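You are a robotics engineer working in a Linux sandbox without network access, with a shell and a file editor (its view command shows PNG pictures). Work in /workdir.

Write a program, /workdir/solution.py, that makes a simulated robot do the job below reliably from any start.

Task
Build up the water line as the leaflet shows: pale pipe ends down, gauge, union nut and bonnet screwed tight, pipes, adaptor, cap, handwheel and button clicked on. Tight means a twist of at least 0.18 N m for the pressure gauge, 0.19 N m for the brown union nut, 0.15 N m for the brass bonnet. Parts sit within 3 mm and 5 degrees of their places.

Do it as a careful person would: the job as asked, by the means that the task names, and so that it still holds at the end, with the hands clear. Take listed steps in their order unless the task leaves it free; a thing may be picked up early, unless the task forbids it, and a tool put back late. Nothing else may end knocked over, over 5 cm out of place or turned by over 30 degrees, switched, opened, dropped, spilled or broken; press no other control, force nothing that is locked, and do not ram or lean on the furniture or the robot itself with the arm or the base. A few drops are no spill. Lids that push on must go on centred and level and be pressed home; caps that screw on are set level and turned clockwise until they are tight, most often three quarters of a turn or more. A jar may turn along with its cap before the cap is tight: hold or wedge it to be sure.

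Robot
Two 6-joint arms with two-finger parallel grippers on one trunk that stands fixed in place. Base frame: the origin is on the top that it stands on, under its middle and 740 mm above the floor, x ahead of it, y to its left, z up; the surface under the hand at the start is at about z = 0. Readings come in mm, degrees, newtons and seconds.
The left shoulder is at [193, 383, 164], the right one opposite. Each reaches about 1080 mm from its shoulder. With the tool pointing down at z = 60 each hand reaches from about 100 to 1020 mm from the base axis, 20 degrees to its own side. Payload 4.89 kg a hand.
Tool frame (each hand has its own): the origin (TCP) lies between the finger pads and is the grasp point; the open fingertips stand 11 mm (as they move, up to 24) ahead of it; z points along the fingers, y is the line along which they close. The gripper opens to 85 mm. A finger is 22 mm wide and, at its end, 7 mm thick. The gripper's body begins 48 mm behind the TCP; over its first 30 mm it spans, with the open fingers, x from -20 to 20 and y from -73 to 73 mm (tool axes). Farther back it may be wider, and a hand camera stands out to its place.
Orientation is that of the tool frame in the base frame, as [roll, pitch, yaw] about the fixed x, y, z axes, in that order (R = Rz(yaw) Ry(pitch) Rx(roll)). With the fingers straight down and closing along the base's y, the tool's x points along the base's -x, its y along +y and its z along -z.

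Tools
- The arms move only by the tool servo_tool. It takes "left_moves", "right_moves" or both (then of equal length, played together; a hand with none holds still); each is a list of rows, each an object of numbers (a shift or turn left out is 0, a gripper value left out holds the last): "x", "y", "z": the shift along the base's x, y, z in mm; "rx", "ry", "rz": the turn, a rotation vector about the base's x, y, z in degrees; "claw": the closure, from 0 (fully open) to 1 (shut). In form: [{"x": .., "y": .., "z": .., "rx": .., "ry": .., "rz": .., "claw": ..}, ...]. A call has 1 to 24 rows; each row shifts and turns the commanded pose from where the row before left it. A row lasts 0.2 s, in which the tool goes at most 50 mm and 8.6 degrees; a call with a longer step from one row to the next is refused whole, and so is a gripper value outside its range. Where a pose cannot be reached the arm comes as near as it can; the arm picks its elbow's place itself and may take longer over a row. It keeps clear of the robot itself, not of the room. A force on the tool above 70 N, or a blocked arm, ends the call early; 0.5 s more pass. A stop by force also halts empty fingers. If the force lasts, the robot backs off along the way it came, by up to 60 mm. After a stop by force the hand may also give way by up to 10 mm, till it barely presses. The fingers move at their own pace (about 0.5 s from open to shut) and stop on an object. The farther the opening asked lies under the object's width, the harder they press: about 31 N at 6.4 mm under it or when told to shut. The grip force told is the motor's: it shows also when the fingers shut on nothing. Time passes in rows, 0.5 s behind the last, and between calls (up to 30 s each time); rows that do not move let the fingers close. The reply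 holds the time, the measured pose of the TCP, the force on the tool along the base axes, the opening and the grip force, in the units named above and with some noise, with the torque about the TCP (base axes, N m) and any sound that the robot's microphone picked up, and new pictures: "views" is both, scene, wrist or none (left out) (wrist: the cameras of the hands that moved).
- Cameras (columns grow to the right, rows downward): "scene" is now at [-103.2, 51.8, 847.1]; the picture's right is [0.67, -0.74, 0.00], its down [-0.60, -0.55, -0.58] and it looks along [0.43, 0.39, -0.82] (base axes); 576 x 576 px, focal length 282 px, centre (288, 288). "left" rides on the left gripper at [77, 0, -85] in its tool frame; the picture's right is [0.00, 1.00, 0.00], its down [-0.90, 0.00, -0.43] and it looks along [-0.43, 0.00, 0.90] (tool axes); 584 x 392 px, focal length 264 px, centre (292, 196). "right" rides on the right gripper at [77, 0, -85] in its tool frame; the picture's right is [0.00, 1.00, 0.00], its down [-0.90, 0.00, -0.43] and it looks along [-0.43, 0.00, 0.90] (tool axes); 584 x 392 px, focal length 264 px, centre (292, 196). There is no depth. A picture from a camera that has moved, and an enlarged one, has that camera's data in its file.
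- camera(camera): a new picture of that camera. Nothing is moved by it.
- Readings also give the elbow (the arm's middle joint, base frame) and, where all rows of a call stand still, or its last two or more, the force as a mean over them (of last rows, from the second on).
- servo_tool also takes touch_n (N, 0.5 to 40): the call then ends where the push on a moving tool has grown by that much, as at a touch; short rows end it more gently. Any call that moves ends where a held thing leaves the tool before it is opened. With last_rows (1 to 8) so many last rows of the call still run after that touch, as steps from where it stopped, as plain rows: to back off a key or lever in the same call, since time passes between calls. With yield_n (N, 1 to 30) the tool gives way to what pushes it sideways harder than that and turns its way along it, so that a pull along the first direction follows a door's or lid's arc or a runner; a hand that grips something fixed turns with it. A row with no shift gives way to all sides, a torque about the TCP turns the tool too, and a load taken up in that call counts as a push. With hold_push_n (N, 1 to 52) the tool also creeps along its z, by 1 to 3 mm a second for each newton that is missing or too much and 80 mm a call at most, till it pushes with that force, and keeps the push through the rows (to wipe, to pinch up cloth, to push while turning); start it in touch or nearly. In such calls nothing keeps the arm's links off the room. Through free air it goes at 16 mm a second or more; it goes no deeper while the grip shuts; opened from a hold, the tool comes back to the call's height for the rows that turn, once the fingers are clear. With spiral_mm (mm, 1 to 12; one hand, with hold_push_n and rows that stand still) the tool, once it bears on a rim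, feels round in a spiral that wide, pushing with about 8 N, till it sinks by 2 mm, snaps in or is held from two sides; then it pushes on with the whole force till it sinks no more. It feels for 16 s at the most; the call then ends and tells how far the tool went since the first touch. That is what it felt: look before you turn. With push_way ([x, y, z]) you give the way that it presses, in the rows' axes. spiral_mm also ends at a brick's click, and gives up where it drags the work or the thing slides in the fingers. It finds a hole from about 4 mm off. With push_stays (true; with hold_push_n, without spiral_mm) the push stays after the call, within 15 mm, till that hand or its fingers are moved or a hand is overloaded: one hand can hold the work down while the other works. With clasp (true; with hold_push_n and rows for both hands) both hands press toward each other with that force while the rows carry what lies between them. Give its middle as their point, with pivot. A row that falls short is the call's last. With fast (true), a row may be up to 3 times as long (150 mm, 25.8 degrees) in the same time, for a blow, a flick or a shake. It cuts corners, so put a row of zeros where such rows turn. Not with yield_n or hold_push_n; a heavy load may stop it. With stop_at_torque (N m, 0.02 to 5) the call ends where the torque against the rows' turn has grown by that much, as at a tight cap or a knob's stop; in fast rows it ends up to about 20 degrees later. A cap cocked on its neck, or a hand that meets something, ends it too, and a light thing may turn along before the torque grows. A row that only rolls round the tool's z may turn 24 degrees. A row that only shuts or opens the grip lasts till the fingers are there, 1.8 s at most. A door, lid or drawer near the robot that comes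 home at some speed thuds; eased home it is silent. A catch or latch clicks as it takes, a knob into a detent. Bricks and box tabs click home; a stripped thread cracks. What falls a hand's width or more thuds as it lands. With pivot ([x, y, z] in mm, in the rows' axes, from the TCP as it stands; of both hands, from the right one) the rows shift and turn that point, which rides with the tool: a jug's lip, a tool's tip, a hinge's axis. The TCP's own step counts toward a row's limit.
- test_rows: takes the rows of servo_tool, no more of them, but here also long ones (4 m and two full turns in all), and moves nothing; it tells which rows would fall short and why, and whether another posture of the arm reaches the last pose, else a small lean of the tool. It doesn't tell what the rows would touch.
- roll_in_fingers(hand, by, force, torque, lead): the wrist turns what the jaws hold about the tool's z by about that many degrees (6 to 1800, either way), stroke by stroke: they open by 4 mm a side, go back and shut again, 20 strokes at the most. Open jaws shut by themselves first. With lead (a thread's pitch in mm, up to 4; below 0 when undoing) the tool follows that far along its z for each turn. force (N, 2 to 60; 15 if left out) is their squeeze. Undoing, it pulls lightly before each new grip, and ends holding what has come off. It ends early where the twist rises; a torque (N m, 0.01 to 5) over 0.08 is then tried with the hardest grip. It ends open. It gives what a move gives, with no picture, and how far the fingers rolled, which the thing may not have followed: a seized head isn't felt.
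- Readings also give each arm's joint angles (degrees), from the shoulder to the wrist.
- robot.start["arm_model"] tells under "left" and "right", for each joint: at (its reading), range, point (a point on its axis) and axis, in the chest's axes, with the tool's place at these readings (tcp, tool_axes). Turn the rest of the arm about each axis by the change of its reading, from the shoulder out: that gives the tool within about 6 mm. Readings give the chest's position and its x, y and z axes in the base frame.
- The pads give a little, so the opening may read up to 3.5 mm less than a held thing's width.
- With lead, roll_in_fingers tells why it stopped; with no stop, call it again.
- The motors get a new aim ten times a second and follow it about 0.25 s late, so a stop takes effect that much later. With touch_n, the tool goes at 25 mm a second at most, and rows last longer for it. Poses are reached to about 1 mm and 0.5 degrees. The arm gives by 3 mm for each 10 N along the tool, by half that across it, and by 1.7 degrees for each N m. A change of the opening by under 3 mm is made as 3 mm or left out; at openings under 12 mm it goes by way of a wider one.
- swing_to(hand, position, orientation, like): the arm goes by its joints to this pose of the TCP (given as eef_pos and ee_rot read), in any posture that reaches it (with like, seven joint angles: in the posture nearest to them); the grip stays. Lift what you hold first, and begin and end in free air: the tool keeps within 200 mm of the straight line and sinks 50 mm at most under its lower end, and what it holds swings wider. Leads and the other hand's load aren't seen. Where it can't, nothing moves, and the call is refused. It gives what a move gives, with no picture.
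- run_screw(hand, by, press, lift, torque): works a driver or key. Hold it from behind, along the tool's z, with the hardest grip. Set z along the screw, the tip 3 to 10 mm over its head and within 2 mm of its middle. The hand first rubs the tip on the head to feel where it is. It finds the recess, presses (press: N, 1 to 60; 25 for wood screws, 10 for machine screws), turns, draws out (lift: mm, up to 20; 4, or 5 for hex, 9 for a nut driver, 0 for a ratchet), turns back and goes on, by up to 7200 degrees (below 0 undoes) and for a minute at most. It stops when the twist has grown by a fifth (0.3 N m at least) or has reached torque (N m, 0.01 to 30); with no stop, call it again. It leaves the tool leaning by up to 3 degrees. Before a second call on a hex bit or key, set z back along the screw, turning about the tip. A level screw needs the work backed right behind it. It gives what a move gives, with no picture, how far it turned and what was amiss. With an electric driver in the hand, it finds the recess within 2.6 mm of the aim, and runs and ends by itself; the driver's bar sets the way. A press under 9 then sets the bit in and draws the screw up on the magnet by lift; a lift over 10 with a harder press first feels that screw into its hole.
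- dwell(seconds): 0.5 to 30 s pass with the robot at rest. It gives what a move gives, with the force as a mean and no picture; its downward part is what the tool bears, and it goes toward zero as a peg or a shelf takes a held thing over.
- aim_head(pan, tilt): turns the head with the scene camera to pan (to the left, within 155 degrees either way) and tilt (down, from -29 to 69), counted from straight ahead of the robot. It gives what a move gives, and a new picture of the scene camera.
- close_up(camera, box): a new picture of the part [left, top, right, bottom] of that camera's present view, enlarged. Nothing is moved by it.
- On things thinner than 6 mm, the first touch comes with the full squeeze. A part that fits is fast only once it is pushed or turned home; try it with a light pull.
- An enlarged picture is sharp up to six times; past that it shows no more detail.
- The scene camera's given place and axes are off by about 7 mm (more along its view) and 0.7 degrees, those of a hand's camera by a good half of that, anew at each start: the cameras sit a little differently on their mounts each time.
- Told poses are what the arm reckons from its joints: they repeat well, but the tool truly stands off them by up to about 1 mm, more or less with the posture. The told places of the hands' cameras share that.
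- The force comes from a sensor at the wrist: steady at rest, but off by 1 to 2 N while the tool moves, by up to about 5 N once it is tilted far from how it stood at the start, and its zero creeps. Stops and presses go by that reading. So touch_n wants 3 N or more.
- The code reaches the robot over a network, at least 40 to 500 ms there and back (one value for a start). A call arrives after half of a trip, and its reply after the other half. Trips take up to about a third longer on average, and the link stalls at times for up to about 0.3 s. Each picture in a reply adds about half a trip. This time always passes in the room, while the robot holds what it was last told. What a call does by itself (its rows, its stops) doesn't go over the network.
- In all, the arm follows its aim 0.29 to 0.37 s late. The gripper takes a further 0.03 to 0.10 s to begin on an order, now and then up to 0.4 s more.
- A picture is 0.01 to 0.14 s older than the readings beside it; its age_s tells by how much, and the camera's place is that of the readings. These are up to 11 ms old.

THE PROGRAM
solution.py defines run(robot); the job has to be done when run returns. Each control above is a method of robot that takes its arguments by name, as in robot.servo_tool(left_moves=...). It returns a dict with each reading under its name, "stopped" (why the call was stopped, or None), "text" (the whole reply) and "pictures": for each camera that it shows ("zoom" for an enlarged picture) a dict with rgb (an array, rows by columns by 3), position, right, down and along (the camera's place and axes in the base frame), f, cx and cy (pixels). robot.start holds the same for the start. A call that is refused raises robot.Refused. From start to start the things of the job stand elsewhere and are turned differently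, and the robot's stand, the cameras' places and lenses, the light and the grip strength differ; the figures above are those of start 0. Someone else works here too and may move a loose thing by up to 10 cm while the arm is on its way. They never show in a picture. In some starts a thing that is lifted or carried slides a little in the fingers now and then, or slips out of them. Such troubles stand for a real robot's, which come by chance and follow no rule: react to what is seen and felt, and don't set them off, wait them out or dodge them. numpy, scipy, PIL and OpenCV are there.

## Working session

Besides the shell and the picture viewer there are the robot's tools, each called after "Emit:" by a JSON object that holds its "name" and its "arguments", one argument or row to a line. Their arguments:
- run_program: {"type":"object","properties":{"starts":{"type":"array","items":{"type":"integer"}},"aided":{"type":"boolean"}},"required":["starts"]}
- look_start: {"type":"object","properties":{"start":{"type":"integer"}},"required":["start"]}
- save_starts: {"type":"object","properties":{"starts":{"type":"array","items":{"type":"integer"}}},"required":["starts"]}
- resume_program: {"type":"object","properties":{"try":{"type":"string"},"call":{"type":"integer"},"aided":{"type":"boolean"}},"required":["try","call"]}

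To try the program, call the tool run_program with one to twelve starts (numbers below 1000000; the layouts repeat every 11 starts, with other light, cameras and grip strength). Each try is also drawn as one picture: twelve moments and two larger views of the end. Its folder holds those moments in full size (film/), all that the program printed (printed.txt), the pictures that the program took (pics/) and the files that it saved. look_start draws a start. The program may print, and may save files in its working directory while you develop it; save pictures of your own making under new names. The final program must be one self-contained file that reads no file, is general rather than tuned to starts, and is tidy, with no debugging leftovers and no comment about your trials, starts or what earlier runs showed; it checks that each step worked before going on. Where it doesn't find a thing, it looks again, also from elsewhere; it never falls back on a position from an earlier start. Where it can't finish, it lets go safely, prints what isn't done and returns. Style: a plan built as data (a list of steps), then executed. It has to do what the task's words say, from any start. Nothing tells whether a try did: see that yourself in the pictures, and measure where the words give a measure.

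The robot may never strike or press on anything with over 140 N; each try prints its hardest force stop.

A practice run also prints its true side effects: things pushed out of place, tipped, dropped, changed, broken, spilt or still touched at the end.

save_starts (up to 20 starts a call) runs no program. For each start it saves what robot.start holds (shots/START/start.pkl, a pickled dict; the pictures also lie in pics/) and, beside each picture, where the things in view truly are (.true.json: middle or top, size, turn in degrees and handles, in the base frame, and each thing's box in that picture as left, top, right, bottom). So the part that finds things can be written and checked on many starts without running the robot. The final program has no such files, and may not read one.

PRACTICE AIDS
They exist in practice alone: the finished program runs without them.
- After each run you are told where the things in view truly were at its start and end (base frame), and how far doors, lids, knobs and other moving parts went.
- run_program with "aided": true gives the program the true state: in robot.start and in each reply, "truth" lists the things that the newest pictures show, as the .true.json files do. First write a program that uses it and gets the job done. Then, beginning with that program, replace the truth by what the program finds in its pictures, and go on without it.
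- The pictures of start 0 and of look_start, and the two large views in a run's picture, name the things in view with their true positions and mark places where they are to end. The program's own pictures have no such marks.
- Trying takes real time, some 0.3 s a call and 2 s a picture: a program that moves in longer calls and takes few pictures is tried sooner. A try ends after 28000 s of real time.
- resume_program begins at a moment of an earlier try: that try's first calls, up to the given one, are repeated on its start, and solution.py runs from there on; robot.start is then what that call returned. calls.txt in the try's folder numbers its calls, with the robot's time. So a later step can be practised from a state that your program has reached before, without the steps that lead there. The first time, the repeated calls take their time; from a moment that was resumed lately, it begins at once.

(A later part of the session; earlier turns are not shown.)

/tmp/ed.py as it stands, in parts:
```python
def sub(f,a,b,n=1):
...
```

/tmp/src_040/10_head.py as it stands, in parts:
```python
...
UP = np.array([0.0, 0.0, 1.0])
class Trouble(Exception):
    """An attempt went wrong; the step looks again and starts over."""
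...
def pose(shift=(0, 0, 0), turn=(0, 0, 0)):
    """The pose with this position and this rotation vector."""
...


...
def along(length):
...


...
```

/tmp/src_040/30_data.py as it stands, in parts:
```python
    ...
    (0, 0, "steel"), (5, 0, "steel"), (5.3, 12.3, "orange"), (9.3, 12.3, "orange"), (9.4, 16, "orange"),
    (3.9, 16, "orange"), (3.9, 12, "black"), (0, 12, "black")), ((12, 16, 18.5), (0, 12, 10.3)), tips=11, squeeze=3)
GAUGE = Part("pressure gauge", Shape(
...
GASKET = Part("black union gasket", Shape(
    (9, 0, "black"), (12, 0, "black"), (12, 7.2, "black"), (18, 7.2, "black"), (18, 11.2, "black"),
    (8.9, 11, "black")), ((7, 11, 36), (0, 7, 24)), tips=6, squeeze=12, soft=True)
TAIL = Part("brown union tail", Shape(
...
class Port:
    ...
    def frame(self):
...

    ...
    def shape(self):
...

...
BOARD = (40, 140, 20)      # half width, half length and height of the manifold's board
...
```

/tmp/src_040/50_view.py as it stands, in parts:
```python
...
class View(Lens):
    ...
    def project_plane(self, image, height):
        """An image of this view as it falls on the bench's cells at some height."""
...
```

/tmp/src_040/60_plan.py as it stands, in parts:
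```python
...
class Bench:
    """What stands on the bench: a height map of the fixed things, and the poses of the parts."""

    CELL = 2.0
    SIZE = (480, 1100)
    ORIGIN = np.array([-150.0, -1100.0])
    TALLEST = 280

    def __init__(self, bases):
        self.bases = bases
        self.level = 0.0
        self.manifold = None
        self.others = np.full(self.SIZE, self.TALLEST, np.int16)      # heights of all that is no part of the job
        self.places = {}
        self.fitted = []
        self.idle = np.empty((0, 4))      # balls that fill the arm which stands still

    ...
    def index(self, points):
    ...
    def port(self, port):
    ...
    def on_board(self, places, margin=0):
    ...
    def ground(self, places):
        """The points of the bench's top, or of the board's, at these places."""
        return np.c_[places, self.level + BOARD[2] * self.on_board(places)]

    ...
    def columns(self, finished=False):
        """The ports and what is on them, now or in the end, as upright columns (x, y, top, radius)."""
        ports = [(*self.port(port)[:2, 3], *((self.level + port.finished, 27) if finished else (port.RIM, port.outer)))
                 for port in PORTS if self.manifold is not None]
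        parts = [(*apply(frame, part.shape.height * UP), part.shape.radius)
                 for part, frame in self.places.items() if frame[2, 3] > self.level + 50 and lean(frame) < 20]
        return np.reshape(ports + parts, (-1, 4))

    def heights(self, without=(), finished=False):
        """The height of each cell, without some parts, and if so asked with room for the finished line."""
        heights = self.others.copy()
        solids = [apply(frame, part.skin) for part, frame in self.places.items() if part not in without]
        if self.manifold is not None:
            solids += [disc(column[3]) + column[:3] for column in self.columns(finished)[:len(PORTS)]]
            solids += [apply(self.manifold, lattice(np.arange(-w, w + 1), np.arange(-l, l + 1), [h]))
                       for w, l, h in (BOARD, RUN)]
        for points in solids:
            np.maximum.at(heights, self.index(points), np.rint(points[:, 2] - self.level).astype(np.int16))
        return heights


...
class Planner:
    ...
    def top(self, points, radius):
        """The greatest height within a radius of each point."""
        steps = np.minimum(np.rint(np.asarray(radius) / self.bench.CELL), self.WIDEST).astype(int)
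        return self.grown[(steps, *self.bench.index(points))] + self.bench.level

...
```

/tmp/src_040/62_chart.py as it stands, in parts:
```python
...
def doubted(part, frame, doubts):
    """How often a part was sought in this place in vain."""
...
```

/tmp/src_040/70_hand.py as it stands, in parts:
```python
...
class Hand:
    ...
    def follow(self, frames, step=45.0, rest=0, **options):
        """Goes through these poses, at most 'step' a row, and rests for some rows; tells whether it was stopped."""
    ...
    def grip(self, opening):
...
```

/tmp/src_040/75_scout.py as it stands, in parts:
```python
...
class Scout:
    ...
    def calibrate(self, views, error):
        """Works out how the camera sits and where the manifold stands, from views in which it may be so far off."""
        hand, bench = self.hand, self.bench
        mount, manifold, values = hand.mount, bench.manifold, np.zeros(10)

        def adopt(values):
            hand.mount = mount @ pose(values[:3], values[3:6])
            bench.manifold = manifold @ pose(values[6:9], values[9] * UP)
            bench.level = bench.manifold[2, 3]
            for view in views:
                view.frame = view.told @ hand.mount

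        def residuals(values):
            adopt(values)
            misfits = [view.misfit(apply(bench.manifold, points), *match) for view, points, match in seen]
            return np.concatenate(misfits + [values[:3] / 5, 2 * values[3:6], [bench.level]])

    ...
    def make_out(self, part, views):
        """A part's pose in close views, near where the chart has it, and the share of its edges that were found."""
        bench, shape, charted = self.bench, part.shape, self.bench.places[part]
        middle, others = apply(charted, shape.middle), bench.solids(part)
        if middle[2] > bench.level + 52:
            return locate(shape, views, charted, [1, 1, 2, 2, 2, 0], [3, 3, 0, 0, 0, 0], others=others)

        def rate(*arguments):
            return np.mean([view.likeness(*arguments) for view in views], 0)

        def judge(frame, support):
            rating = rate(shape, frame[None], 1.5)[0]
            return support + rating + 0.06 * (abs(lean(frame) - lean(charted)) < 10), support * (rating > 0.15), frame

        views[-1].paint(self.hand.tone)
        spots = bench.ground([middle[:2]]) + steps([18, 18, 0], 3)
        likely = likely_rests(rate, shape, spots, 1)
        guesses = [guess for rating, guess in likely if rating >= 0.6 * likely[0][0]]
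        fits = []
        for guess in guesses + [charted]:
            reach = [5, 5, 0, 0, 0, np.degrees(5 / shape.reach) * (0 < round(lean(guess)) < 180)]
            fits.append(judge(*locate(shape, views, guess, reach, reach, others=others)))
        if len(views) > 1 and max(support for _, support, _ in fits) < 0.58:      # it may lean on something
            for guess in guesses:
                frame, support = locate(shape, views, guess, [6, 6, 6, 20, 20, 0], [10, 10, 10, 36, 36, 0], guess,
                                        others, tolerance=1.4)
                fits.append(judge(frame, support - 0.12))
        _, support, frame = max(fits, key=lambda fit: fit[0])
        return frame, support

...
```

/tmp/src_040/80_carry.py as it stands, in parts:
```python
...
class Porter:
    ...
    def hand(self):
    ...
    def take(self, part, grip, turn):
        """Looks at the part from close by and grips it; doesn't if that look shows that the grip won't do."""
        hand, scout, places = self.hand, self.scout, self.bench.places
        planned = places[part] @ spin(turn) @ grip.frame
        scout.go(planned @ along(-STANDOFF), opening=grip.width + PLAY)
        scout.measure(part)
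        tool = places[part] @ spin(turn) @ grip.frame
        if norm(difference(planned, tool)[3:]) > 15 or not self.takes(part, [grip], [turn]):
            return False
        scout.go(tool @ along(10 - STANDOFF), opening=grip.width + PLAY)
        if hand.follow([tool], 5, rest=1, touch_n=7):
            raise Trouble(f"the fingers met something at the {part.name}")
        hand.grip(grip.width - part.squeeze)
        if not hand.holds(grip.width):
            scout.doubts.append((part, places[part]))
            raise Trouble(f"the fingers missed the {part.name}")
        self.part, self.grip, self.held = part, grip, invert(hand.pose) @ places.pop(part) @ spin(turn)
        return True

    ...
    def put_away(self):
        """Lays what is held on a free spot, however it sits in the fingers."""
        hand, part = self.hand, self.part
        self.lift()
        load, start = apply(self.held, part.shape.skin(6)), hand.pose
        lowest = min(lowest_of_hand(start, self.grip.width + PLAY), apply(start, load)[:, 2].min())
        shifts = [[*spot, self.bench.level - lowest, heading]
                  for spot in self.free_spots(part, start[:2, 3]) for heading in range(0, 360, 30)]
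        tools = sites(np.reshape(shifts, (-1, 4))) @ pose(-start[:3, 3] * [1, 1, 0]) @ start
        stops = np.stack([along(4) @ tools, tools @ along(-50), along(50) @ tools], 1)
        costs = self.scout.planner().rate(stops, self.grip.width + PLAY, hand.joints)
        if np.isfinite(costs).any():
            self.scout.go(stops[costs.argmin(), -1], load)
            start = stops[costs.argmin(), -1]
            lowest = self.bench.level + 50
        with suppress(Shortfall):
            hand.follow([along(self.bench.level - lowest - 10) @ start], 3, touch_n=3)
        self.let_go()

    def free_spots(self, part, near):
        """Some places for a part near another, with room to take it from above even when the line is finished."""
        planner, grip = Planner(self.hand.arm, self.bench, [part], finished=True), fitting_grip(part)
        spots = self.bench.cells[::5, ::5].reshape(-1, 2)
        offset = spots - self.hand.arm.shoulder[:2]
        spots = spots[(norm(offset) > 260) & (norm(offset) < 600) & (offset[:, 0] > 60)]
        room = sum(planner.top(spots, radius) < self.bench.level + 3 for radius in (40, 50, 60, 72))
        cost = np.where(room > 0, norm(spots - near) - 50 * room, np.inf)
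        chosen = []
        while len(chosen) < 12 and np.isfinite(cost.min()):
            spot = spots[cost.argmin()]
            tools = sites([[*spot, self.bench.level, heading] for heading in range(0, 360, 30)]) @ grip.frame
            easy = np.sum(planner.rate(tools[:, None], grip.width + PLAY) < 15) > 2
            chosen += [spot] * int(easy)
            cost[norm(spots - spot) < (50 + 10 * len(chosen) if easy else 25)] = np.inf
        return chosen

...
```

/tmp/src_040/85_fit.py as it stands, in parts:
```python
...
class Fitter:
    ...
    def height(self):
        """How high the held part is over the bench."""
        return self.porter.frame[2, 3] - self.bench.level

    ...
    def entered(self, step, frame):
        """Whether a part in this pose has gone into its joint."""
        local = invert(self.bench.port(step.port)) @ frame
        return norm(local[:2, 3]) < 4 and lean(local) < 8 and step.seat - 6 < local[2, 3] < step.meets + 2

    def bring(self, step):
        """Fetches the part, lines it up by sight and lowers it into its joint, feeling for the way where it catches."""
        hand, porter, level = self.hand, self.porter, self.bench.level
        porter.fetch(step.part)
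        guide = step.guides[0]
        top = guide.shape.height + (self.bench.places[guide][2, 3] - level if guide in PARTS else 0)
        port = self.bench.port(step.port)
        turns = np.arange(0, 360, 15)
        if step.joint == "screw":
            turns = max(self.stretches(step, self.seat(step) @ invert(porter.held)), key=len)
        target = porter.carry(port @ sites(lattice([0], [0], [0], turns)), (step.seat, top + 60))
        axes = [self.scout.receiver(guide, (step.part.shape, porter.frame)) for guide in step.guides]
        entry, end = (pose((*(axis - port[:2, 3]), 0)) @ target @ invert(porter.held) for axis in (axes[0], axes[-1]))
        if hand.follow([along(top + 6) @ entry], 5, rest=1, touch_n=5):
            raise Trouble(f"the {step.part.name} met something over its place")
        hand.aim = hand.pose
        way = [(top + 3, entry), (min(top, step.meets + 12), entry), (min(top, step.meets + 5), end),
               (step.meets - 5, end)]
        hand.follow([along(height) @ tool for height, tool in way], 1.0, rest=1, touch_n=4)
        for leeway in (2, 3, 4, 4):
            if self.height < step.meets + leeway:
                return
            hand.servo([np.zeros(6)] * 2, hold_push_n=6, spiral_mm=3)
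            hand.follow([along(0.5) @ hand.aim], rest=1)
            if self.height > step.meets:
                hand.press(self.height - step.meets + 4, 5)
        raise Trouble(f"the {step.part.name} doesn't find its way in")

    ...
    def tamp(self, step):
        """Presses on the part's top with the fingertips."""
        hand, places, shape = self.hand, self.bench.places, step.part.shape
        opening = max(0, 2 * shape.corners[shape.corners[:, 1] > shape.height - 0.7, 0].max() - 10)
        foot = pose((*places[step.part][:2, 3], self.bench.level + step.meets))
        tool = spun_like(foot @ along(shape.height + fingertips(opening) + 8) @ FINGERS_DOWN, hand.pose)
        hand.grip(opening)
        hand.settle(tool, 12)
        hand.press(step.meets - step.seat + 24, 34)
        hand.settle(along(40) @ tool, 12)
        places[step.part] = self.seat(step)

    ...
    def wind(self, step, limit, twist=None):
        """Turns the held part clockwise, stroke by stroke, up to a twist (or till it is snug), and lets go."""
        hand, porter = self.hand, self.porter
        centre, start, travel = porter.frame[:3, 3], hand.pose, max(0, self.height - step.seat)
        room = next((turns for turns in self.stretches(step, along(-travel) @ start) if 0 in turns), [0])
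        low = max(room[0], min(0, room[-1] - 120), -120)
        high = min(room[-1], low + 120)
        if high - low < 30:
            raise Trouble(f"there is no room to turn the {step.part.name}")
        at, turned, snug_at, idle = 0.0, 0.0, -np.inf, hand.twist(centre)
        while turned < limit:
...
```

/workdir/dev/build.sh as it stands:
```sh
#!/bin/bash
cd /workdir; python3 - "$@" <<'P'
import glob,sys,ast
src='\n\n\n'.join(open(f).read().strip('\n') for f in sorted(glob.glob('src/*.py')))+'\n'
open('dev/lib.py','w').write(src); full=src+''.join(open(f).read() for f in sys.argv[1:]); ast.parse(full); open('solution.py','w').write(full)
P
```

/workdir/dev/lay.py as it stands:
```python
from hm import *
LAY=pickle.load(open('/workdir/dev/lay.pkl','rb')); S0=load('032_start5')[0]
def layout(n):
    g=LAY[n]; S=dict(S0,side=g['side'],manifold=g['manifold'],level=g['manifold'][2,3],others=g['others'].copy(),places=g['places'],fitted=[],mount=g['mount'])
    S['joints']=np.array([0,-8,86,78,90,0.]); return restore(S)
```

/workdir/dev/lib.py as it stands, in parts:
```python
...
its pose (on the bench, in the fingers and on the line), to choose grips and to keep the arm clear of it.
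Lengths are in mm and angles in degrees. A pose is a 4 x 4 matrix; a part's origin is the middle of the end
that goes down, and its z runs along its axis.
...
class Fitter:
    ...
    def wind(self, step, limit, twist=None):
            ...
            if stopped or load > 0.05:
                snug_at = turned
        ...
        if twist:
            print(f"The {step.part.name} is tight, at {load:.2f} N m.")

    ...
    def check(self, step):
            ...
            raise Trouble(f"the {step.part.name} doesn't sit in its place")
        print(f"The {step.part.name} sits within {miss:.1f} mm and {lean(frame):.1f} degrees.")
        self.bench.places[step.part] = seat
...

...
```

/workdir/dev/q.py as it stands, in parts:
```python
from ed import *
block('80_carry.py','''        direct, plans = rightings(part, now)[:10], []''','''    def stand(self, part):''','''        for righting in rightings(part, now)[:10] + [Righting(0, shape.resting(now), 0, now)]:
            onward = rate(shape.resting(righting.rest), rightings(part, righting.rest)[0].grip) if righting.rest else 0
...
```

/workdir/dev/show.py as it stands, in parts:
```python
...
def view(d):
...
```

View /tmp/a.png

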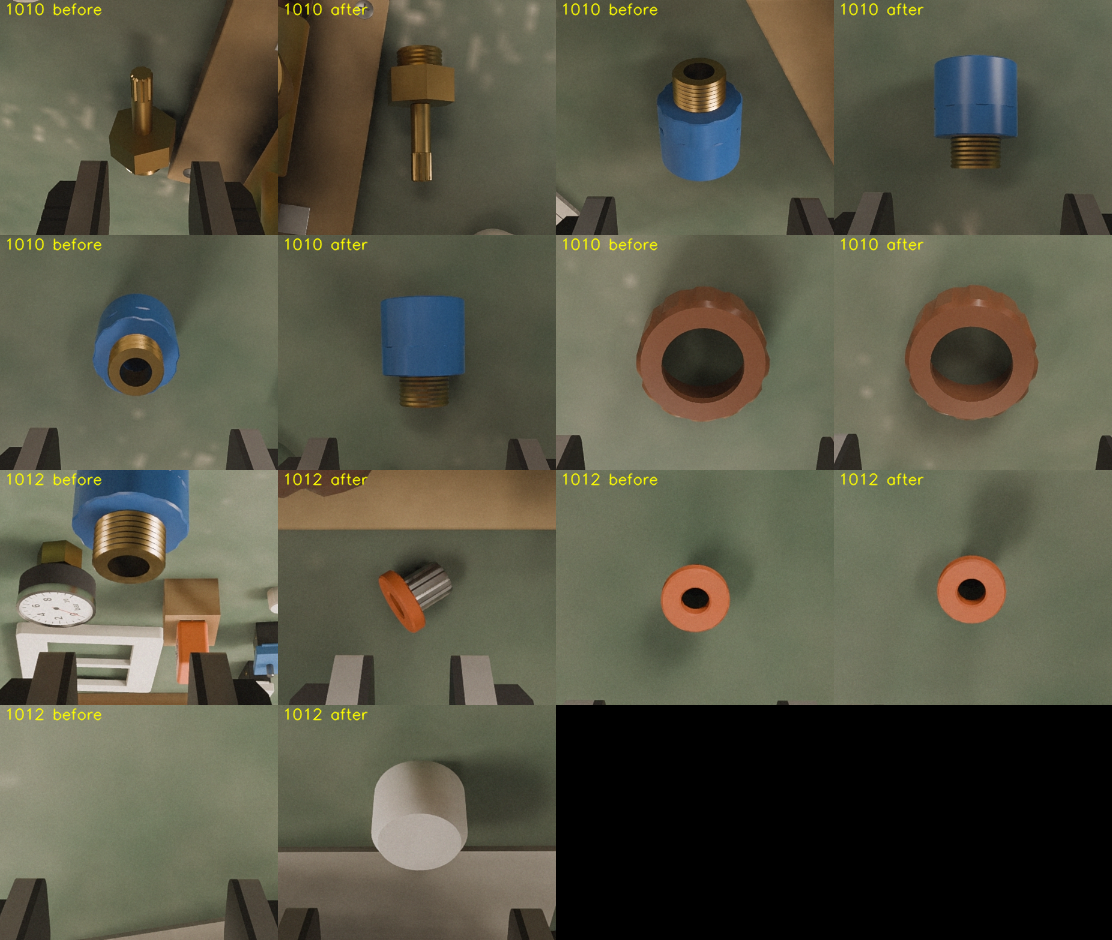

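```bash
cd /workdir; cat dev/ed.py; sed -n 66,112p src/62_chart.py; grep -n "level" dev/d0.py dev/drop.py dev/dry.py dev/lay.py dev/st.py dev/d1.py dev/d2.py | cut -c1-220; cat dev/sum.sh
```

```text
def sub(f,a,b,n=1):
    f='/workdir/src/'+f; s=open(f).read(); assert s.count(a)>=1,(f,a); open(f,'w').write(s.replace(a,b) if n==0 else s.replace(a,b,n))
def block(f,a,b,new):
    "replaces from a up to (not including) b; b None = to the end"
    f='/workdir/src/'+f; s=open(f).read(); i=s.index(a); j=len(s) if b is None else s.index(b,i); open(f,'w').write(s[:i]+new+s[j:])
class Chart:
    """Reads from views of the bench where the parts rest and how tall all else is."""

    LEVELS = (3, 7, 12, 18, 25, 33, 42, 52, 64, 78, 94, 112, 134, 160, 190, 230, Bench.TALLEST)

    def __init__(self, bench, views):
        self.bench, self.views = bench, views
        bare = [cv2.erode(np.uint8(view.fits[0] == 255), np.ones((3, 3))) for view in views]
        self.solid = [np.all([view.project_plane(mask, bench.level + level) == 0 for view, mask in zip(views, bare)], 0)
                      for level in self.LEVELS]
        self.taken = self.solid[0] & ~bench.built()
        low = np.uint8((self.solid[1] | self.solid[2]) & ~bench.built())
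        small = opened(low - opened(low, 36), 2)
        self.loose = cv2.morphologyEx(small, cv2.MORPH_CLOSE, disc_kernel(20)) > 0

    def others(self, known):
        """The heights of what rises from the cells that no view shows bare, the known cells left out."""
        footprint = cv2.dilate(opened(np.uint8(self.taken & ~known), 2), disc_kernel(4)) * ~known
        heights, rising = np.zeros(Bench.SIZE, np.int16), footprint
        for solid, above in zip(self.solid, self.LEVELS[1:]):
            rising = cv2.dilate(rising, disc_kernel(4)) * footprint * solid
            heights[rising > 0] = above
        return np.minimum(heights, self.ceiling(footprint))

    def ceiling(self, footprint):
        """What no view can tell: things beside the bases are low, and the long ones at the far side are easels."""
        ahead = self.bench.cells[..., 0]
        easels = cv2.morphologyEx(footprint, cv2.MORPH_OPEN, np.ones((1, 151))) * (np.abs(ahead - 585) < 130) > 0
        depth = ahead - np.maximum.accumulate(np.where(easels, -np.inf, ahead), 0)
        ceiling = np.where(easels, 12 + EASEL_SLOPE * depth, Bench.TALLEST)
        return np.where(ahead < self.bench.bases[0][0], Bench.TALLEST / 2, ceiling).astype(np.int16)

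    def rate(self, shape, frames, tolerance):
        """A shape's likeness in the views that show it best, lessened where the bench round it isn't bare."""
        ratings = np.sort([view.likeness(shape, frames, tolerance) for view in self.views], 0)
        points, materials = shape.look(frames, 1e6 * UP, lambda points: points[:, :2])[:2]
        crowding = np.mean(self.taken[self.bench.index(points)], 1, where=materials == 0)
        return np.array([0.25, 0.35, 0.4]) @ ratings[-3:] * (1 - 0.6 * crowding)

    def spots(self, shape, cells, ground):
        """Places among these cells, on ground of this height, where some views show much of a shape's colours."""
        height = self.bench.level + ground + 12
        layers = [view.project_plane(view.fits[shape.main].max(0), height) for view in self.views]
        hints = np.sort(layers, 0)[-2] * (self.solid[1] | self.solid[2])
        likely = cells & (cv2.GaussianBlur(hints, (0, 0), 0.4 * shape.reach / Bench.CELL) > 40)
        stride = int(np.clip(shape.reach / 8 + 0.5, 2, 4))
        return self.bench.ground(self.bench.cells[::stride, ::stride][likely[::stride, ::stride]])
dev/d0.py:46:    return dict(side=sc.hand.side,tone=sc.hand.tone,mount=sc.hand.mount,manifold=b.manifold,level=b.level,others=b.others,idle=b.idle,joints=sc.hand.joints,places={p.name:f for p,f in b.places.items()},fitte
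dev/drop.py:11:            sk=apply(at(c),p.skin[::5]); return (H[b.index(sk)]<=sk[:,2]-b.level+.6).all()
dev/dry.py:13:            f=sites([[*c,b.level,rng.uniform(0,360)]])[0]@p.shape.resting(rest); sk=apply(f,p.skin[::7])
dev/lay.py:4:    g=LAY[n]; S=dict(S0,side=g['side'],manifold=g['manifold'],level=g['manifold'][2,3],others=g['others'].copy(),places=g['places'],fitted=[],mount=g['mount'])
dev/st.py:12:    b=s.bench; b.manifold=S['manifold']; b.level=S['level']; b.others=S['others']; b.places={BY[n]:f for n,f in S['places'].items()}; b.fitted=[BY[n] for n in S['fitted']]
#!/bin/bash
# short account of a stress run
grep -E "SLIP|SEEK|TROUBLE|GAVE|!!|drag|righting lean (18|17|1[0-2]|[3-8][0-9])" /workdir/runs/$1/log.txt | grep -v "held thing left the tool')" | sed -e "s/array//g; s/Trouble//; s/'//g; s/  */ /g" | cut -c1-${2:-170}
```

```bash
cd /workdir/dev; python - <<'E'
from ed import *
sub('60_plan.py',"        self.level = 0.0\n","")
sub('60_plan.py',"self.level + BOARD[2] * self.on_board(places)","BOARD[2] * self.on_board(places)")
sub('60_plan.py',"((self.level + port.finished, 27)","((port.finished, 27)")
sub('60_plan.py',"frame[2, 3] > self.level + 50","frame[2, 3] > 50")
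sub('60_plan.py',"np.rint(points[:, 2] - self.level)","np.rint(points[:, 2])")
sub('60_plan.py',"return self.grown[(steps, *self.bench.index(points))] + self.bench.level","return self.grown[(steps, *self.bench.index(points))].astype(float)")
sub('60_plan.py','"""What stands on the bench: a height map of the fixed things, and the poses of the parts."""','"""What stands on the bench, whose top is at z = 0: a height map of the fixed things, and the parts\' poses."""')
sub('62_chart.py',"view.project_plane(mask, bench.level + level)","view.project_plane(mask, level)")
sub('62_chart.py',"""        height = self.bench.level + ground + 12
        layers = [view.project_plane(view.fits[shape.main].max(0), height) for view in self.views]""","""        layers = [view.project_plane(view.fits[shape.main].max(0), ground + 12) for view in self.views]""")
sub('75_scout.py',"hand.mount, bench.manifold, np.zeros(10)","hand.mount, bench.manifold, np.zeros(9)")
sub('75_scout.py',"""manifold @ pose(values[6:9], values[9] * UP)
            bench.level = bench.manifold[2, 3]
""","""manifold @ pose((*values[6:8], 0), values[8] * UP)
""")
sub('75_scout.py',"[values[:3] / 5, 2 * values[3:6], [bench.level]])","[values[:3] / 5, 2 * values[3:6]])")
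sub('75_scout.py',"middle[2] > bench.level + 52","middle[2] > 52")
sub('80_carry.py',"""        shifts = [[*spot, self.bench.level - lowest, heading]
                  for spot in""","""        shifts = [[*spot, -lowest, heading]
                  for spot in""")
sub('80_carry.py',"lowest = self.bench.level + 50","lowest = 50")
sub('80_carry.py',"along(self.bench.level - lowest - 10)","along(-lowest - 10)")
sub('80_carry.py',"< self.bench.level + 3 for","< 3 for")
sub('80_carry.py',"[*spot, self.bench.level, heading]","[*spot, 0, heading]",0)
sub('85_fit.py',"self.porter.frame[2, 3] - self.bench.level","self.porter.frame[2, 3]")
sub('85_fit.py',"hand, porter, level = self.hand, self.porter, self.bench.level","hand, porter = self.hand, self.porter")
sub('85_fit.py',"self.bench.places[guide][2, 3] - level if","self.bench.places[guide][2, 3] if")
sub('85_fit.py',"self.bench.level + step.meets","step.meets")
sub('30_data.py',"((7, 11, 36), (0, 7, 24)), tips=6,","((7, 11, 36), (0, 7, 24)), tips=5,")
sub('30_data.py',"(0, 12, 10.3)), tips=11,","(0, 12, 10.3)), tips=10,")
sub('80_carry.py',"""            raise Trouble(f"the fingers met something at the {part.name}")
        hand.grip(grip.width - part.squeeze)
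""","""            raise Trouble(f"the fingers met something at the {part.name}")
        misses = doubted(part, places[part], scout.doubts)
        if misses:      # the fingers may have slid off it, so they go a little deeper
            hand.follow([tool @ along(min(1.5 * misses, 3))], 0.5, rest=1, touch_n=3)
        hand.grip(grip.width - part.squeeze)
""")
E
cd ..; grep -n "level" src/*.py | cut -c1-150; sed -i 's/level=b.level,/level=0.0,/' dev/d0.py; sed -i 's/b\.level/0/g' dev/drop.py dev/dry.py; sed -i "s/b.level=S\['level'\]; //" dev/st.py; sed -n 118,140p src/80_carry.py; sed -n 50,64p src/62_chart.py; sed -n 125,140p src/75_scout.py >/dev/null; cat dev/d1.py
```

```text
src/20_shape.py:158:        """The pose on a level surface through the origin, with the middle over it and the axis leaning toward x."""
src/20_shape.py:171:        """For each whole degree of lean, the lean to which the shape falls when it is let go on a level surface."""
src/62_chart.py:74:        self.solid = [np.all([view.project_plane(mask, level) == 0 for view, mask in zip(views, bare)], 0)
src/62_chart.py:75:                      for level in self.LEVELS]
            hand.press(10, 3)
        if self.frame[2, 3] > target[2, 3] + 5:
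            raise Trouble(f"the {part.name} met something over its spot")
        self.let_go()
        self.bench.places[part] = target @ invert(righting.release) @ part.shape.resting(righting.rest)

    def put_away(self):
        """Lays what is held on a free spot, however it sits in the fingers."""
        hand, part = self.hand, self.part
        self.lift()
        load, start = apply(self.held, part.shape.skin(6)), hand.pose
        lowest = min(lowest_of_hand(start, self.grip.width + PLAY), apply(start, load)[:, 2].min())
        shifts = [[*spot, -lowest, heading]
                  for spot in self.free_spots(part, start[:2, 3]) for heading in range(0, 360, 30)]
        tools = sites(np.reshape(shifts, (-1, 4))) @ pose(-start[:3, 3] * [1, 1, 0]) @ start
        stops = np.stack([along(4) @ tools, tools @ along(-50), along(50) @ tools], 1)
        costs = self.scout.planner().rate(stops, self.grip.width + PLAY, hand.joints)
        if np.isfinite(costs).any():
            self.scout.go(stops[costs.argmin(), -1], load)
            start = stops[costs.argmin(), -1]
            lowest = 50
        with suppress(Shortfall):
            hand.follow([along(-lowest - 10) @ start], 3, touch_n=3)
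    return cv2.morphologyEx(mask, cv2.MORPH_OPEN, disc_kernel(radius))


def overlap(part, frame, other, other_frame):
    """Whether one of two parts has its middle over the other."""
    first = apply(frame, [[0, 0, 0], [0.01, 0, part.shape.height]])[:, :2]
    second = apply(other_frame, [[0, 0, 0], [0.01, 0, other.shape.height]])[:, :2]
    return segment_distance(first.mean(0), *second) < other.shape.radius \
        or segment_distance(second.mean(0), *first) < part.shape.radius


def doubted(part, frame, doubts):
    """How often a part was sought in this place in vain."""
    return sum(part is other and overlap(part, frame, other, place) for other, place in doubts)

# ---- stress: lets each part slip once at a random moment of its carrying
RNG=np.random.default_rng(int(time.time()*1000)%100000); ARM={}
_get=Log.__getattr__
def getattr_(s,n):
    call=_get(s,n)
    if n!='servo_tool': return call
    def servo(**k):
        p=CUR.get('porter'); names=[f.name for f in traceback.extract_stack()]
        phase='travel' if 'carry' in names and 'go' in names else 'lift' if 'lift' in names and 'settle' in names else 'over' if k.get('touch_n')==5 and 'bring' in names and 'press' not in names else None
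        if p and p.part is not None and phase and ARM.get(p.part.name)==phase and 'put_away' not in names and (phase=='over' or 'stand' not in names or RNG.random()<.5):
            ARM.pop(p.part.name); key=p.hand.side+'_moves'; rows=k[key]; i=RNG.integers(len(rows)) if phase!='over' else RNG.integers(len(rows)//2)
            i=min(i,20); rows=[dict(r) for r in rows[:i+1]]+[dict(x=0)]*3; rows[i]['claw']=max(0,1-(p.hand.opening+7)/85); k.pop('touch_n',None)
            r=call(**{**k,key:rows}); t=next((t for t in r.get('truth',CUR.get('truth',[])) if t['name']==p.part.name),None)
            say('  SLIP',p.part.name,phase,'tcp',np.round(r[p.hand.side+'_eef_pos']))
            return dict(r,stopped='the held thing left the tool')
        return call(**k)
    return servo
Log.__getattr__=getattr_
def _run(robot):
    for st in PLAN: ARM[st.part.name]=RNG.choice(['lift','travel','travel','travel','over','over'])
    scout=Scout(robot); fitter=Fitter(scout); scout.begin(); fitter.make_room(PLAN); lost=[]
    for step in PLAN:
        if step.port in lost: continue
        try: fitter.persist(step,fitter.fit)
        except Trouble as t:
            say('GAVE UP',step.part.name); lost.append(step.port); print('gave up',step.part.name)
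            try: fitter.free_hand(step)
            except Trouble: pass
    scout.park()
Fitter.ATTEMPTS=5
_print=print
def print(*a,**k):
    if 'file' in k or not a[0].startswith('Looking'): _print(*a,**k)
_seek=Scout.seek
def seek(s,part,focus):
    ok=_seek(s,part,focus); t=next((t for t in CUR.get('truth',[]) if t['name']==part.name),None)
    say('  SEEK',part.name,[(apply(f,p.shape.middle).round(),round(lean(f)),round(q,2)) for q,p,f in s.found if p is part],'TRUE',t and (t['centre'],t['tilt'],t['foot_top_z'])); return ok
Scout.seek=seek
```

```bash
cd /workdir; cat > dev/d3.py <<'E'
# ---- forces a too shallow gasket grip on one start
if os.getcwd().endswith('1007'): object.__setattr__(GASKET,'tips',8.5)
E
dev/build.sh dev/d0.py dev/d3.py; cd dev; timeout 500 python dry.py 0 2 2>&1 | tail -8 | cut -c1-250
```

```text
0 60s 2901 |......... adaptor:w34g38 ....... span75:pressure gauge ......
1 63s 3015 |..... bonnet:w9g31 ...................
2 68s 3103 |.................. span90:pressure gauge .......
```

Emit:
{"name": "run_program", "arguments": {
  "starts": [1007,1010,1011,1012],
  "aided": true
}}

```text
start 1007: the program ran to its end; ended at 1619 s after 754 calls; force stops 0; side effects: none; picture: runs/044_start1007/film.png
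truly, at the start (base frame, mm): orange strainer washer middle [263.0, 583.0, 8.0], turned -159.0 degrees; black union gasket middle [445.0, 164.0, 6.0], turned -51.0 degrees; brown union tail middle [420.0, 522.0, 18.0], turned 44.0 degrees; brass jumper middle [360.0, 156.0, 15.0], turned -9.0 degrees; chrome cover dome middle [275.0, 87.0, 12.0], turned 12.0 degrees; long brown pipe middle [293.0, 507.0, 13.0], turned 17.0 degrees; blue adaptor middle [414.0, 274.0, 17.0], turned 47.0 degrees; brass bonnet middle [232.0, 387.0, 13.0], turned 150.0 degrees; brown union nut middle [232.0, -2.0, 12.0], turned -58.0 degrees; pressure gauge middle [412.0, 400.0, 23.0], turned 140.0 degrees; short brown pipe middle [163.0, 509.0, 13.0], turned 156.0 degrees; red handwheel middle [195.0, 107.0, 11.0], turned 62.0 degrees; white test cap middle [488.0, 596.0, 13.0], turned -130.0 degrees; blue index button middle [125.0, 226.0, 7.0], turned 84.0 degrees; white switch module middle [230.0, 870.0, 15.0], turned -96.0 degrees; blue dimmer module middle [230.0, 790.0, 21.0], turned -85.0 degrees
truly, at the end (base frame, mm): orange strainer washer middle [340.0, 420.0, 158.0], turned 149.0 degrees; brown union tail middle [340.0, 324.0, 87.0], turned 14.0 degrees; chrome cover dome middle [340.0, 231.0, 76.0], turned 42.0 degrees; long brown pipe middle [340.0, 420.0, 95.0], turned 109.0 degrees; blue adaptor middle [340.0, 420.0, 140.0], turned 109.0 degrees; brown union nut middle [340.0, 325.0, 72.0], turned 10.0 degrees; pressure gauge middle [340.0, 420.0, 176.0], turned 136.0 degrees; short brown pipe middle [340.0, 324.0, 112.0], turned 153.0 degrees; red handwheel middle [340.0, 230.0, 115.0], turned 92.0 degrees; white test cap middle [340.0, 324.0, 133.0], turned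 138.0 degrees; blue index button middle [340.0, 230.0, 129.0], turned 116.0 degrees; orange socket tester middle [300.0, 725.0, 35.0], turned -90.0 degrees; blue dimmer module middle [230.0, 790.0, 21.0], turned -85.0 degrees; white dimmer knob middle [230.0, 720.0, 8.0], turned -90.0 degrees; white switch module middle [230.0, 870.0, 15.0], turned -96.0 degrees; white cover plate middle [385.0, 835.0, 6.0], turned -95.0 degrees
Looking again: the fingers missed the black union gasket.
The water line is built.

start 1010: the program ran to its end; ended at 1742 s after 847 calls; force stops 0; side effects: none; picture: runs/044_start1010/film.png
truly, at the start (base frame, mm): orange strainer washer middle [315.0, 683.0, 8.0], turned 167.0 degrees; black union gasket middle [369.0, 626.0, 6.0], turned 176.0 degrees; brown union tail middle [161.0, 707.0, 18.0], turned -108.0 degrees; brass jumper middle [396.0, 385.0, 15.0], turned -40.0 degrees; chrome cover dome middle [436.0, 309.0, 12.0], turned -98.0 degrees; long brown pipe middle [102.0, 611.0, 13.0], turned -127.0 degrees; blue adaptor middle [423.0, 456.0, 17.0], turned 61.0 degrees; brass bonnet middle [276.0, 314.0, 14.0], turned -170.0 degrees; brown union nut middle [263.0, 501.0, 12.0], turned 28.0 degrees; pressure gauge middle [468.0, 585.0, 23.0], turned -36.0 degrees; short brown pipe middle [405.0, 745.0, 13.0], turned 19.0 degrees; red handwheel middle [433.0, 117.0, 11.0], turned 110.0 degrees; white test cap middle [225.0, 386.0, 13.0], turned 125.0 degrees; blue index button middle [133.0, 240.0, 7.0], turned -47.0 degrees; blue dimmer module middle [230.0, 890.0, 21.0], turned -85.0 degrees; orange socket tester middle [300.0, 825.0, 35.0], turned -90.0 degrees
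truly, at the end (base frame, mm): orange strainer washer middle [341.0, 520.0, 158.0], turned -2.0 degrees; black union gasket middle [341.0, 425.0, 69.0], turned 149.0 degrees; brown union tail middle [341.0, 425.0, 87.0], turned -166.0 degrees; chrome cover dome middle [340.0, 330.0, 76.0], turned -107.0 degrees; long brown pipe middle [340.0, 520.0, 95.0], turned 150.0 degrees; blue adaptor middle [340.0, 520.0, 140.0], turned 115.0 degrees; brown union nut middle [340.0, 425.0, 72.0], turned 5.0 degrees; pressure gauge middle [340.0, 520.0, 176.0], turned -55.0 degrees; short brown pipe middle [341.0, 425.0, 112.0], turned -77.0 degrees; red handwheel middle [340.0, 330.0, 115.0], turned 140.0 degrees; white test cap middle [341.0, 425.0, 133.0], turned 65.0 degrees; blue index button middle [340.0, 330.0, 129.0], turned -17.0 degrees; orange socket tester middle [300.0, 825.0, 35.0], turned -90.0 degrees; white dimmer knob middle [230.0, 820.0, 8.0], turned -90.0 degrees; blue dimmer module middle [230.0, 890.0, 21.0], turned -85.0 degrees; white cover plate middle [385.0, 935.0, 6.0], turned -95.0 degrees
Looking again: the arm fell short of its way.
Looking again: the arm fell short of its way.
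The water line is built.

start 1011: the program ran to its end; ended at 1845 s after 832 calls; force stops 0; side effects: none; picture: runs/044_start1011/film.png
truly, at the start (base frame, mm): orange strainer washer middle [179.0, -48.0, 8.0], turned 36.0 degrees; black union gasket middle [211.0, -167.0, 6.0], turned -14.0 degrees; brown union tail middle [164.0, -484.0, 18.0], turned -16.0 degrees; brass jumper middle [393.0, -402.0, 15.0], turned -42.0 degrees; chrome cover dome middle [392.0, -338.0, 12.0], turned -54.0 degrees; long brown pipe middle [280.0, -8.0, 13.0], turned -62.0 degrees; blue adaptor middle [125.0, -197.0, 17.0], turned 155.0 degrees; brown union nut middle [404.0, -197.0, 12.0], turned -179.0 degrees; pressure gauge middle [74.0, -291.0, 23.0], turned -72.0 degrees; short brown pipe middle [422.0, -267.0, 13.0], turned 4.0 degrees; red handwheel middle [206.0, -324.0, 11.0], turned -149.0 degrees; white test cap middle [331.0, -157.0, 13.0], turned -142.0 degrees; blue index button middle [275.0, -669.0, 7.0], turned 75.0 degrees; blue cement tile middle [305.0, -755.0, 8.0], turned 94.0 degrees; red cement tile middle [305.0, -840.0, 8.0], turned 177.0 degrees; red cement tile middle [390.0, -755.0, 8.0], turned -85.0 degrees
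truly, at the end (base frame, mm): brown union tail middle [290.0, -326.0, 87.0], turned 58.0 degrees; chrome cover dome middle [290.0, -420.0, 76.0], turned -84.0 degrees; long brown pipe middle [290.0, -230.0, 95.0], turned -73.0 degrees; blue adaptor middle [290.0, -230.0, 140.0], turned -36.0 degrees; brass bonnet middle [290.0, -420.0, 90.0], turned -174.0 degrees; brown union nut middle [290.0, -325.0, 72.0], turned 158.0 degrees; pressure gauge middle [290.0, -230.0, 176.0], turned -123.0 degrees; short brown pipe middle [290.0, -326.0, 112.0], turned -107.0 degrees; red handwheel middle [290.0, -420.0, 115.0], turned 83.0 degrees; white test cap middle [290.0, -326.0, 133.0], turned -143.0 degrees; blue index button middle [290.0, -420.0, 129.0], turned 106.0 degrees; blue cement tile middle [305.0, -755.0, 8.0], turned 94.0 degrees; green cross spacer middle [210.0, -735.0, 13.0], turned -66.0 degrees; red cement tile middle [305.0, -840.0, 8.0], turned 177.0 degrees; green cross spacer middle [210.0, -795.0, 13.0], turned -78.0 degrees; red cement tile middle [390.0, -755.0, 8.0], turned -85.0 degrees
Looking again: the move stopped in row 4 (right hand): the held thing left the tool.
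The water line is built.

start 1012: the program ran to its end; ended at 2249 s after 1111 calls; force stops 0; side effects: none; picture: runs/044_start1012/film.png
truly, at the start (base frame, mm): orange strainer washer middle [411.0, 508.0, 8.0], turned 0.0 degrees; black union gasket middle [147.0, 696.0, 6.0], turned 123.0 degrees; brown union tail middle [179.0, 589.0, 18.0], turned -28.0 degrees; brass jumper middle [232.0, 317.0, 15.0], turned 106.0 degrees; chrome cover dome middle [61.0, 264.0, 12.0], turned 90.0 degrees; long brown pipe middle [256.0, 608.0, 13.0], turned -121.0 degrees; blue adaptor middle [367.0, 322.0, 17.0], turned -54.0 degrees; brass bonnet middle [367.0, 94.0, 13.0], turned -74.0 degrees; brown union nut middle [222.0, 141.0, 12.0], turned -81.0 degrees; pressure gauge middle [344.0, 712.0, 23.0], turned -81.0 degrees; red handwheel middle [361.0, 197.0, 11.0], turned -62.0 degrees; white test cap middle [525.0, 608.0, 13.0], turned 73.0 degrees; blue index button middle [290.0, 118.0, 7.0], turned -40.0 degrees; white cover plate middle [335.0, 885.0, 6.0], turned -95.0 degrees; orange socket tester middle [250.0, 775.0, 35.0], turned -90.0 degrees; red cement tile middle [390.0, -55.0, 8.0], turned -85.0 degrees
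truly, at the end (base frame, mm): orange strainer washer middle [290.0, 470.0, 158.0], turned 33.0 degrees; brown union tail middle [290.0, 375.0, 87.0], turned -118.0 degrees; chrome cover dome middle [290.0, 279.0, 76.0], turned -180.0 degrees; long brown pipe middle [290.0, 470.0, 95.0], turned 104.0 degrees; blue adaptor middle [290.0, 470.0, 140.0], turned 92.0 degrees; brown union nut middle [290.0, 375.0, 72.0], turned -13.0 degrees; pressure gauge middle [290.0, 470.0, 176.0], turned -120.0 degrees; short brown pipe middle [290.0, 375.0, 112.0], turned 91.0 degrees; red handwheel middle [290.0, 280.0, 115.0], turned -52.0 degrees; white test cap middle [290.0, 375.0, 133.0], turned 89.0 degrees; blue index button middle [290.0, 280.0, 129.0], turned -9.0 degrees; orange socket tester middle [250.0, 775.0, 35.0], turned -90.0 degrees; white dimmer knob middle [180.0, 770.0, 8.0], turned -90.0 degrees; blue dimmer module middle [180.0, 840.0, 21.0], turned -85.0 degrees; white cover plate middle [335.0, 885.0, 6.0], turned -95.0 degrees; white switch module middle [180.0, 920.0, 15.0], turned -96.0 degrees
Looking again: the move stopped in row 13 (left hand): the held thing left the tool.
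Looking again: the move stopped in row 6 (left hand): the held thing left the tool.
Looking again: the move stopped in row 19 (left hand): the held thing left the tool.
Looking again: the white test cap is not where it was.
The water line is built.
```

```bash
cd /workdir; for s in 1007 1010 1011 1012; do echo == $s; grep -E "TROUBLE|!!" -B4 runs/044_start$s/log.txt | cut -c1-200; grep -E "sits within|tight" runs/044_start$s/log.txt | sed -E 's/.*# The //; s/ sits within//; s/ mm and / /; s/ degrees.//; s/ is tight, at//' | awk '{printf "%s %s %s; ", $(NF-2), $(NF-1), $NF}'; echo; done
```

```text
== 1007
204 STEP black union gasket call 113
210   make_out black union gasket sup 0.96 d [-0.9 -0.2  0. ] lean 0.0 | err [1. 1.] foot 0.0 tilt 0
210   make_out black union gasket sup 0.31 d [-0.7  0.1  0. ] lean 180.0 | err [-0.  3.] foot 0.0 tilt 0
210   make_out black union gasket sup 0.96 d [-0.1  0.6  0. ] lean 0.0 | err [1. 1.] foot 0.0 tilt 0
217 TROUBLE Trouble('the fingers missed the black union gasket') call 119 ['logged', 'fit', 'bring', 'fetch', 'take']
jumper 0.2 0.4; gasket 0.5 0.4; pipe 0.5 0.7; 0.25 N m.; bonnet 1.3 1.0; tail 0.6 0.2; adaptor 0.7 1.2; dome 1.1 0.3; 0.33 N m.; nut 0.5 0.2; washer 0.4 0.6; 0.29 N m.; gauge 0.6 0.2; handwheel 0.3 0.3; pipe 1.1 1.0; button 0.1 0.2; cap 0.9 0.3; 
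== 1010
388  stand brass bonnet
388   righting lean 90 -> 5 drop 0 rest 0 w 9
393   make_out brass bonnet sup 0.65 d [-0.7 -1.9  0. ] lean 90.0 | err [-0.  0.] foot -1.0 tilt 91
393   make_out brass bonnet sup 0.68 d [-0.1 -0.1  0. ] lean 90.0 | err [0. 0.] foot -1.0 tilt 91
398   !! 202 ["left hand out of reach, approached as far as the arm can: row 2 (row 2: the arm would meet the robot's body; short by 5.0 mm and 0.0 degrees)"]
398 TROUBLE Shortfall('the arm fell short of its way') call 202 ['logged', 'fit', 'bring', 'fetch', 'stand', 'take', 'follow', 'servo']
--
473  stand brass bonnet
473   righting lean 90 -> 5 drop 0 rest 0 w 9
510   make_out brass bonnet sup 0.67 d [ 0.6 -0.7  0. ] lean 90.0 | err [1. 1.] foot -1.0 tilt 91
510   make_out brass bonnet sup 0.67 d [ 0.6 -0.7  0. ] lean 90.0 | err [1. 1.] foot -1.0 tilt 91
515   !! 272 ["left hand out of reach, approached as far as the arm can: row 4 (row 4: the arm would meet the robot's body; short by 5.0 mm and 0.0 degrees)"]
515 TROUBLE Shortfall('the arm fell short of its way') call 272 ['logged', 'fit', 'bring', 'fetch', 'stand', 'take', 'follow', 'servo']
jumper 1.0 0.1; gasket 0.7 0.2; pipe 0.3 0.0; 0.25 N m.; bonnet 1.1 0.6; tail 0.6 0.3; adaptor 0.6 0.7; dome 0.6 0.2; 0.32 N m.; nut 0.5 0.1; washer 0.9 0.2; 0.40 N m.; gauge 0.8 0.4; handwheel 0.3 0.0; pipe 0.8 1.0; button 0.2 0.2; cap 0.7 0.2; 
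== 1011
750   take True slant 0 w 34.0 30.9
756   in_hand blue adaptor sup 0.99 d [-0.3  0.4  1.5] lean 0.6 | err [-2. -0.] foot 197.0 tilt 0
756   receiver long brown pipe sup 0.78 d [ 1.3 -0.2  0. ] lean 0.0 | err [-1.  0.] foot 52.0 tilt 0
764   in at 133.3 (meets 132.0) snaps 0
789   !! 369 ['stopped in row 4 (right hand): the held thing left the tool; the commanded pose is now the measured one']
789 TROUBLE Trouble('the move stopped in row 4 (right hand): the held thing left the tool') call 369 ['logged', 'fit', 'click', 'tamp', 'settle', 'follow', 'servo']
jumper 1.8 2.1; gasket 0.3 0.7; pipe 1.0 0.5; 0.26 N m.; bonnet 0.6 0.6; tail 0.4 0.3; adaptor 1.2 0.3; dome 1.0 0.5; 0.31 N m.; nut 0.7 0.8; washer 1.1 1.2; 0.36 N m.; gauge 1.2 1.9; handwheel 1.0 1.0; pipe 1.2 1.1; button 0.5 0.8; cap 0.6 0.7; 
== 1012
368   make_out brass bonnet sup 0.71 d [ 0.2 -0.3  0. ] lean 90.0 | err [ 0. -1.] foot 0.0 tilt 90
372   make_out brass bonnet sup 0.81 d [-0.3  0.1  0. ] lean 90.0 | err [-0. -1.] foot 0.0 tilt 90
372   make_out brass bonnet sup 0.81 d [-0.  -0.1  0. ] lean 90.0 | err [-0. -1.] foot 0.0 tilt 90
382   take True slant 37 w 30.7 24.2
389   !! 199 ['heard: thud', 'stopped in row 13 (left hand): the held thing left the tool; the commanded pose is now the measured one']
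389 TROUBLE Trouble('the move stopped in row 13 (left hand): the held thing left the tool') call 199 ['logged', 'fit', 'bring', 'fetch', 'stand', 'carry', 'go', 'travel', 'follow', 'servo']
--
892   make_out chrome cover dome sup 0.86 d [ 1.4 -0.2  0. ] lean 0.0 | err [-1. -0.] foot 0.0 tilt 0
892   make_out chrome cover dome sup 0.47 d [ 2.6 -0.1  0. ] lean 180.0 | err [ 1. -2.] foot 0.0 tilt 0
892   make_out chrome cover dome sup 0.86 d [0.9 1.  0. ] lean 0.0 | err [-1. -0.] foot 0.0 tilt 0
900   take True slant 45 w 50.3 24.8
903   !! 439 ['stopped in row 6 (left hand): the held thing left the tool; the commanded pose is now the measured one']
903 TROUBLE Trouble('the move stopped in row 6 (left hand): the held thing left the tool') call 439 ['logged', 'fit', 'bring', 'fetch', 'stand', 'carry', 'lift', 'settle', 'follow', 'servo']
--
1270   make_out orange strainer washer sup 0.94 d [ 0.7 -0.   0. ] lean 0.0 | err [-1. -1.] foot 0.0 tilt 0
1270   make_out orange strainer washer sup 0.64 d [-0.9  0.7  0. ] lean 71.0 | err [-9.  4.] foot 0.0 tilt 0
1270   make_out orange strainer washer sup 0.94 d [0.7 0.7 0. ] lean 0.0 | err [-1. -1.] foot 0.0 tilt 0
1277   take True slant 0 w 18.5 19.1
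1285   !! 622 ['heard: thud', 'stopped in row 19 (left hand): the held thing left the tool; the commanded pose is now the measured one']
1285 TROUBLE Trouble('the move stopped in row 19 (left hand): the held thing left the tool') call 622 ['logged', 'fit', 'bring', 'carry', 'go', 'travel', 'follow', 'servo']
--
2106   make_out white test cap sup 0.47 d [-7.  -6.7  4.3] lean 126.8 | err [-58. -49.] foot 0.0 tilt 0
2106   make_out white test cap sup 0.37 d [-0.3 -9.9 -0.4] lean 13.3 | err [-50. -53.] foot 0.0 tilt 0
2106   make_out white test cap sup 0.34 d [ 0.4 -7.5  1. ] lean 160.9 | err [-49. -50.] foot 0.0 tilt 0
2106   make_out white test cap sup 0.54 d [  1.4 -11.1  10.1] lean 73.4 | err [-48. -54.] foot 0.0 tilt 0
2106 TROUBLE Trouble('the white test cap is not where it was') call 1027 ['logged', 'fit', 'bring', 'fetch', 'stand', 'take', 'measure']
jumper 2.0 0.5; gasket 0.6 0.1; pipe 0.4 0.2; 0.24 N m.; bonnet 1.5 0.9; tail 0.9 0.2; adaptor 0.8 0.8; dome 0.6 0.2; 0.32 N m.; nut 0.6 0.4; washer 0.7 1.1; 0.33 N m.; gauge 0.8 0.3; handwheel 0.2 0.1; pipe 0.7 0.6; button 0.3 0.2; cap 0.7 0.1; 
```

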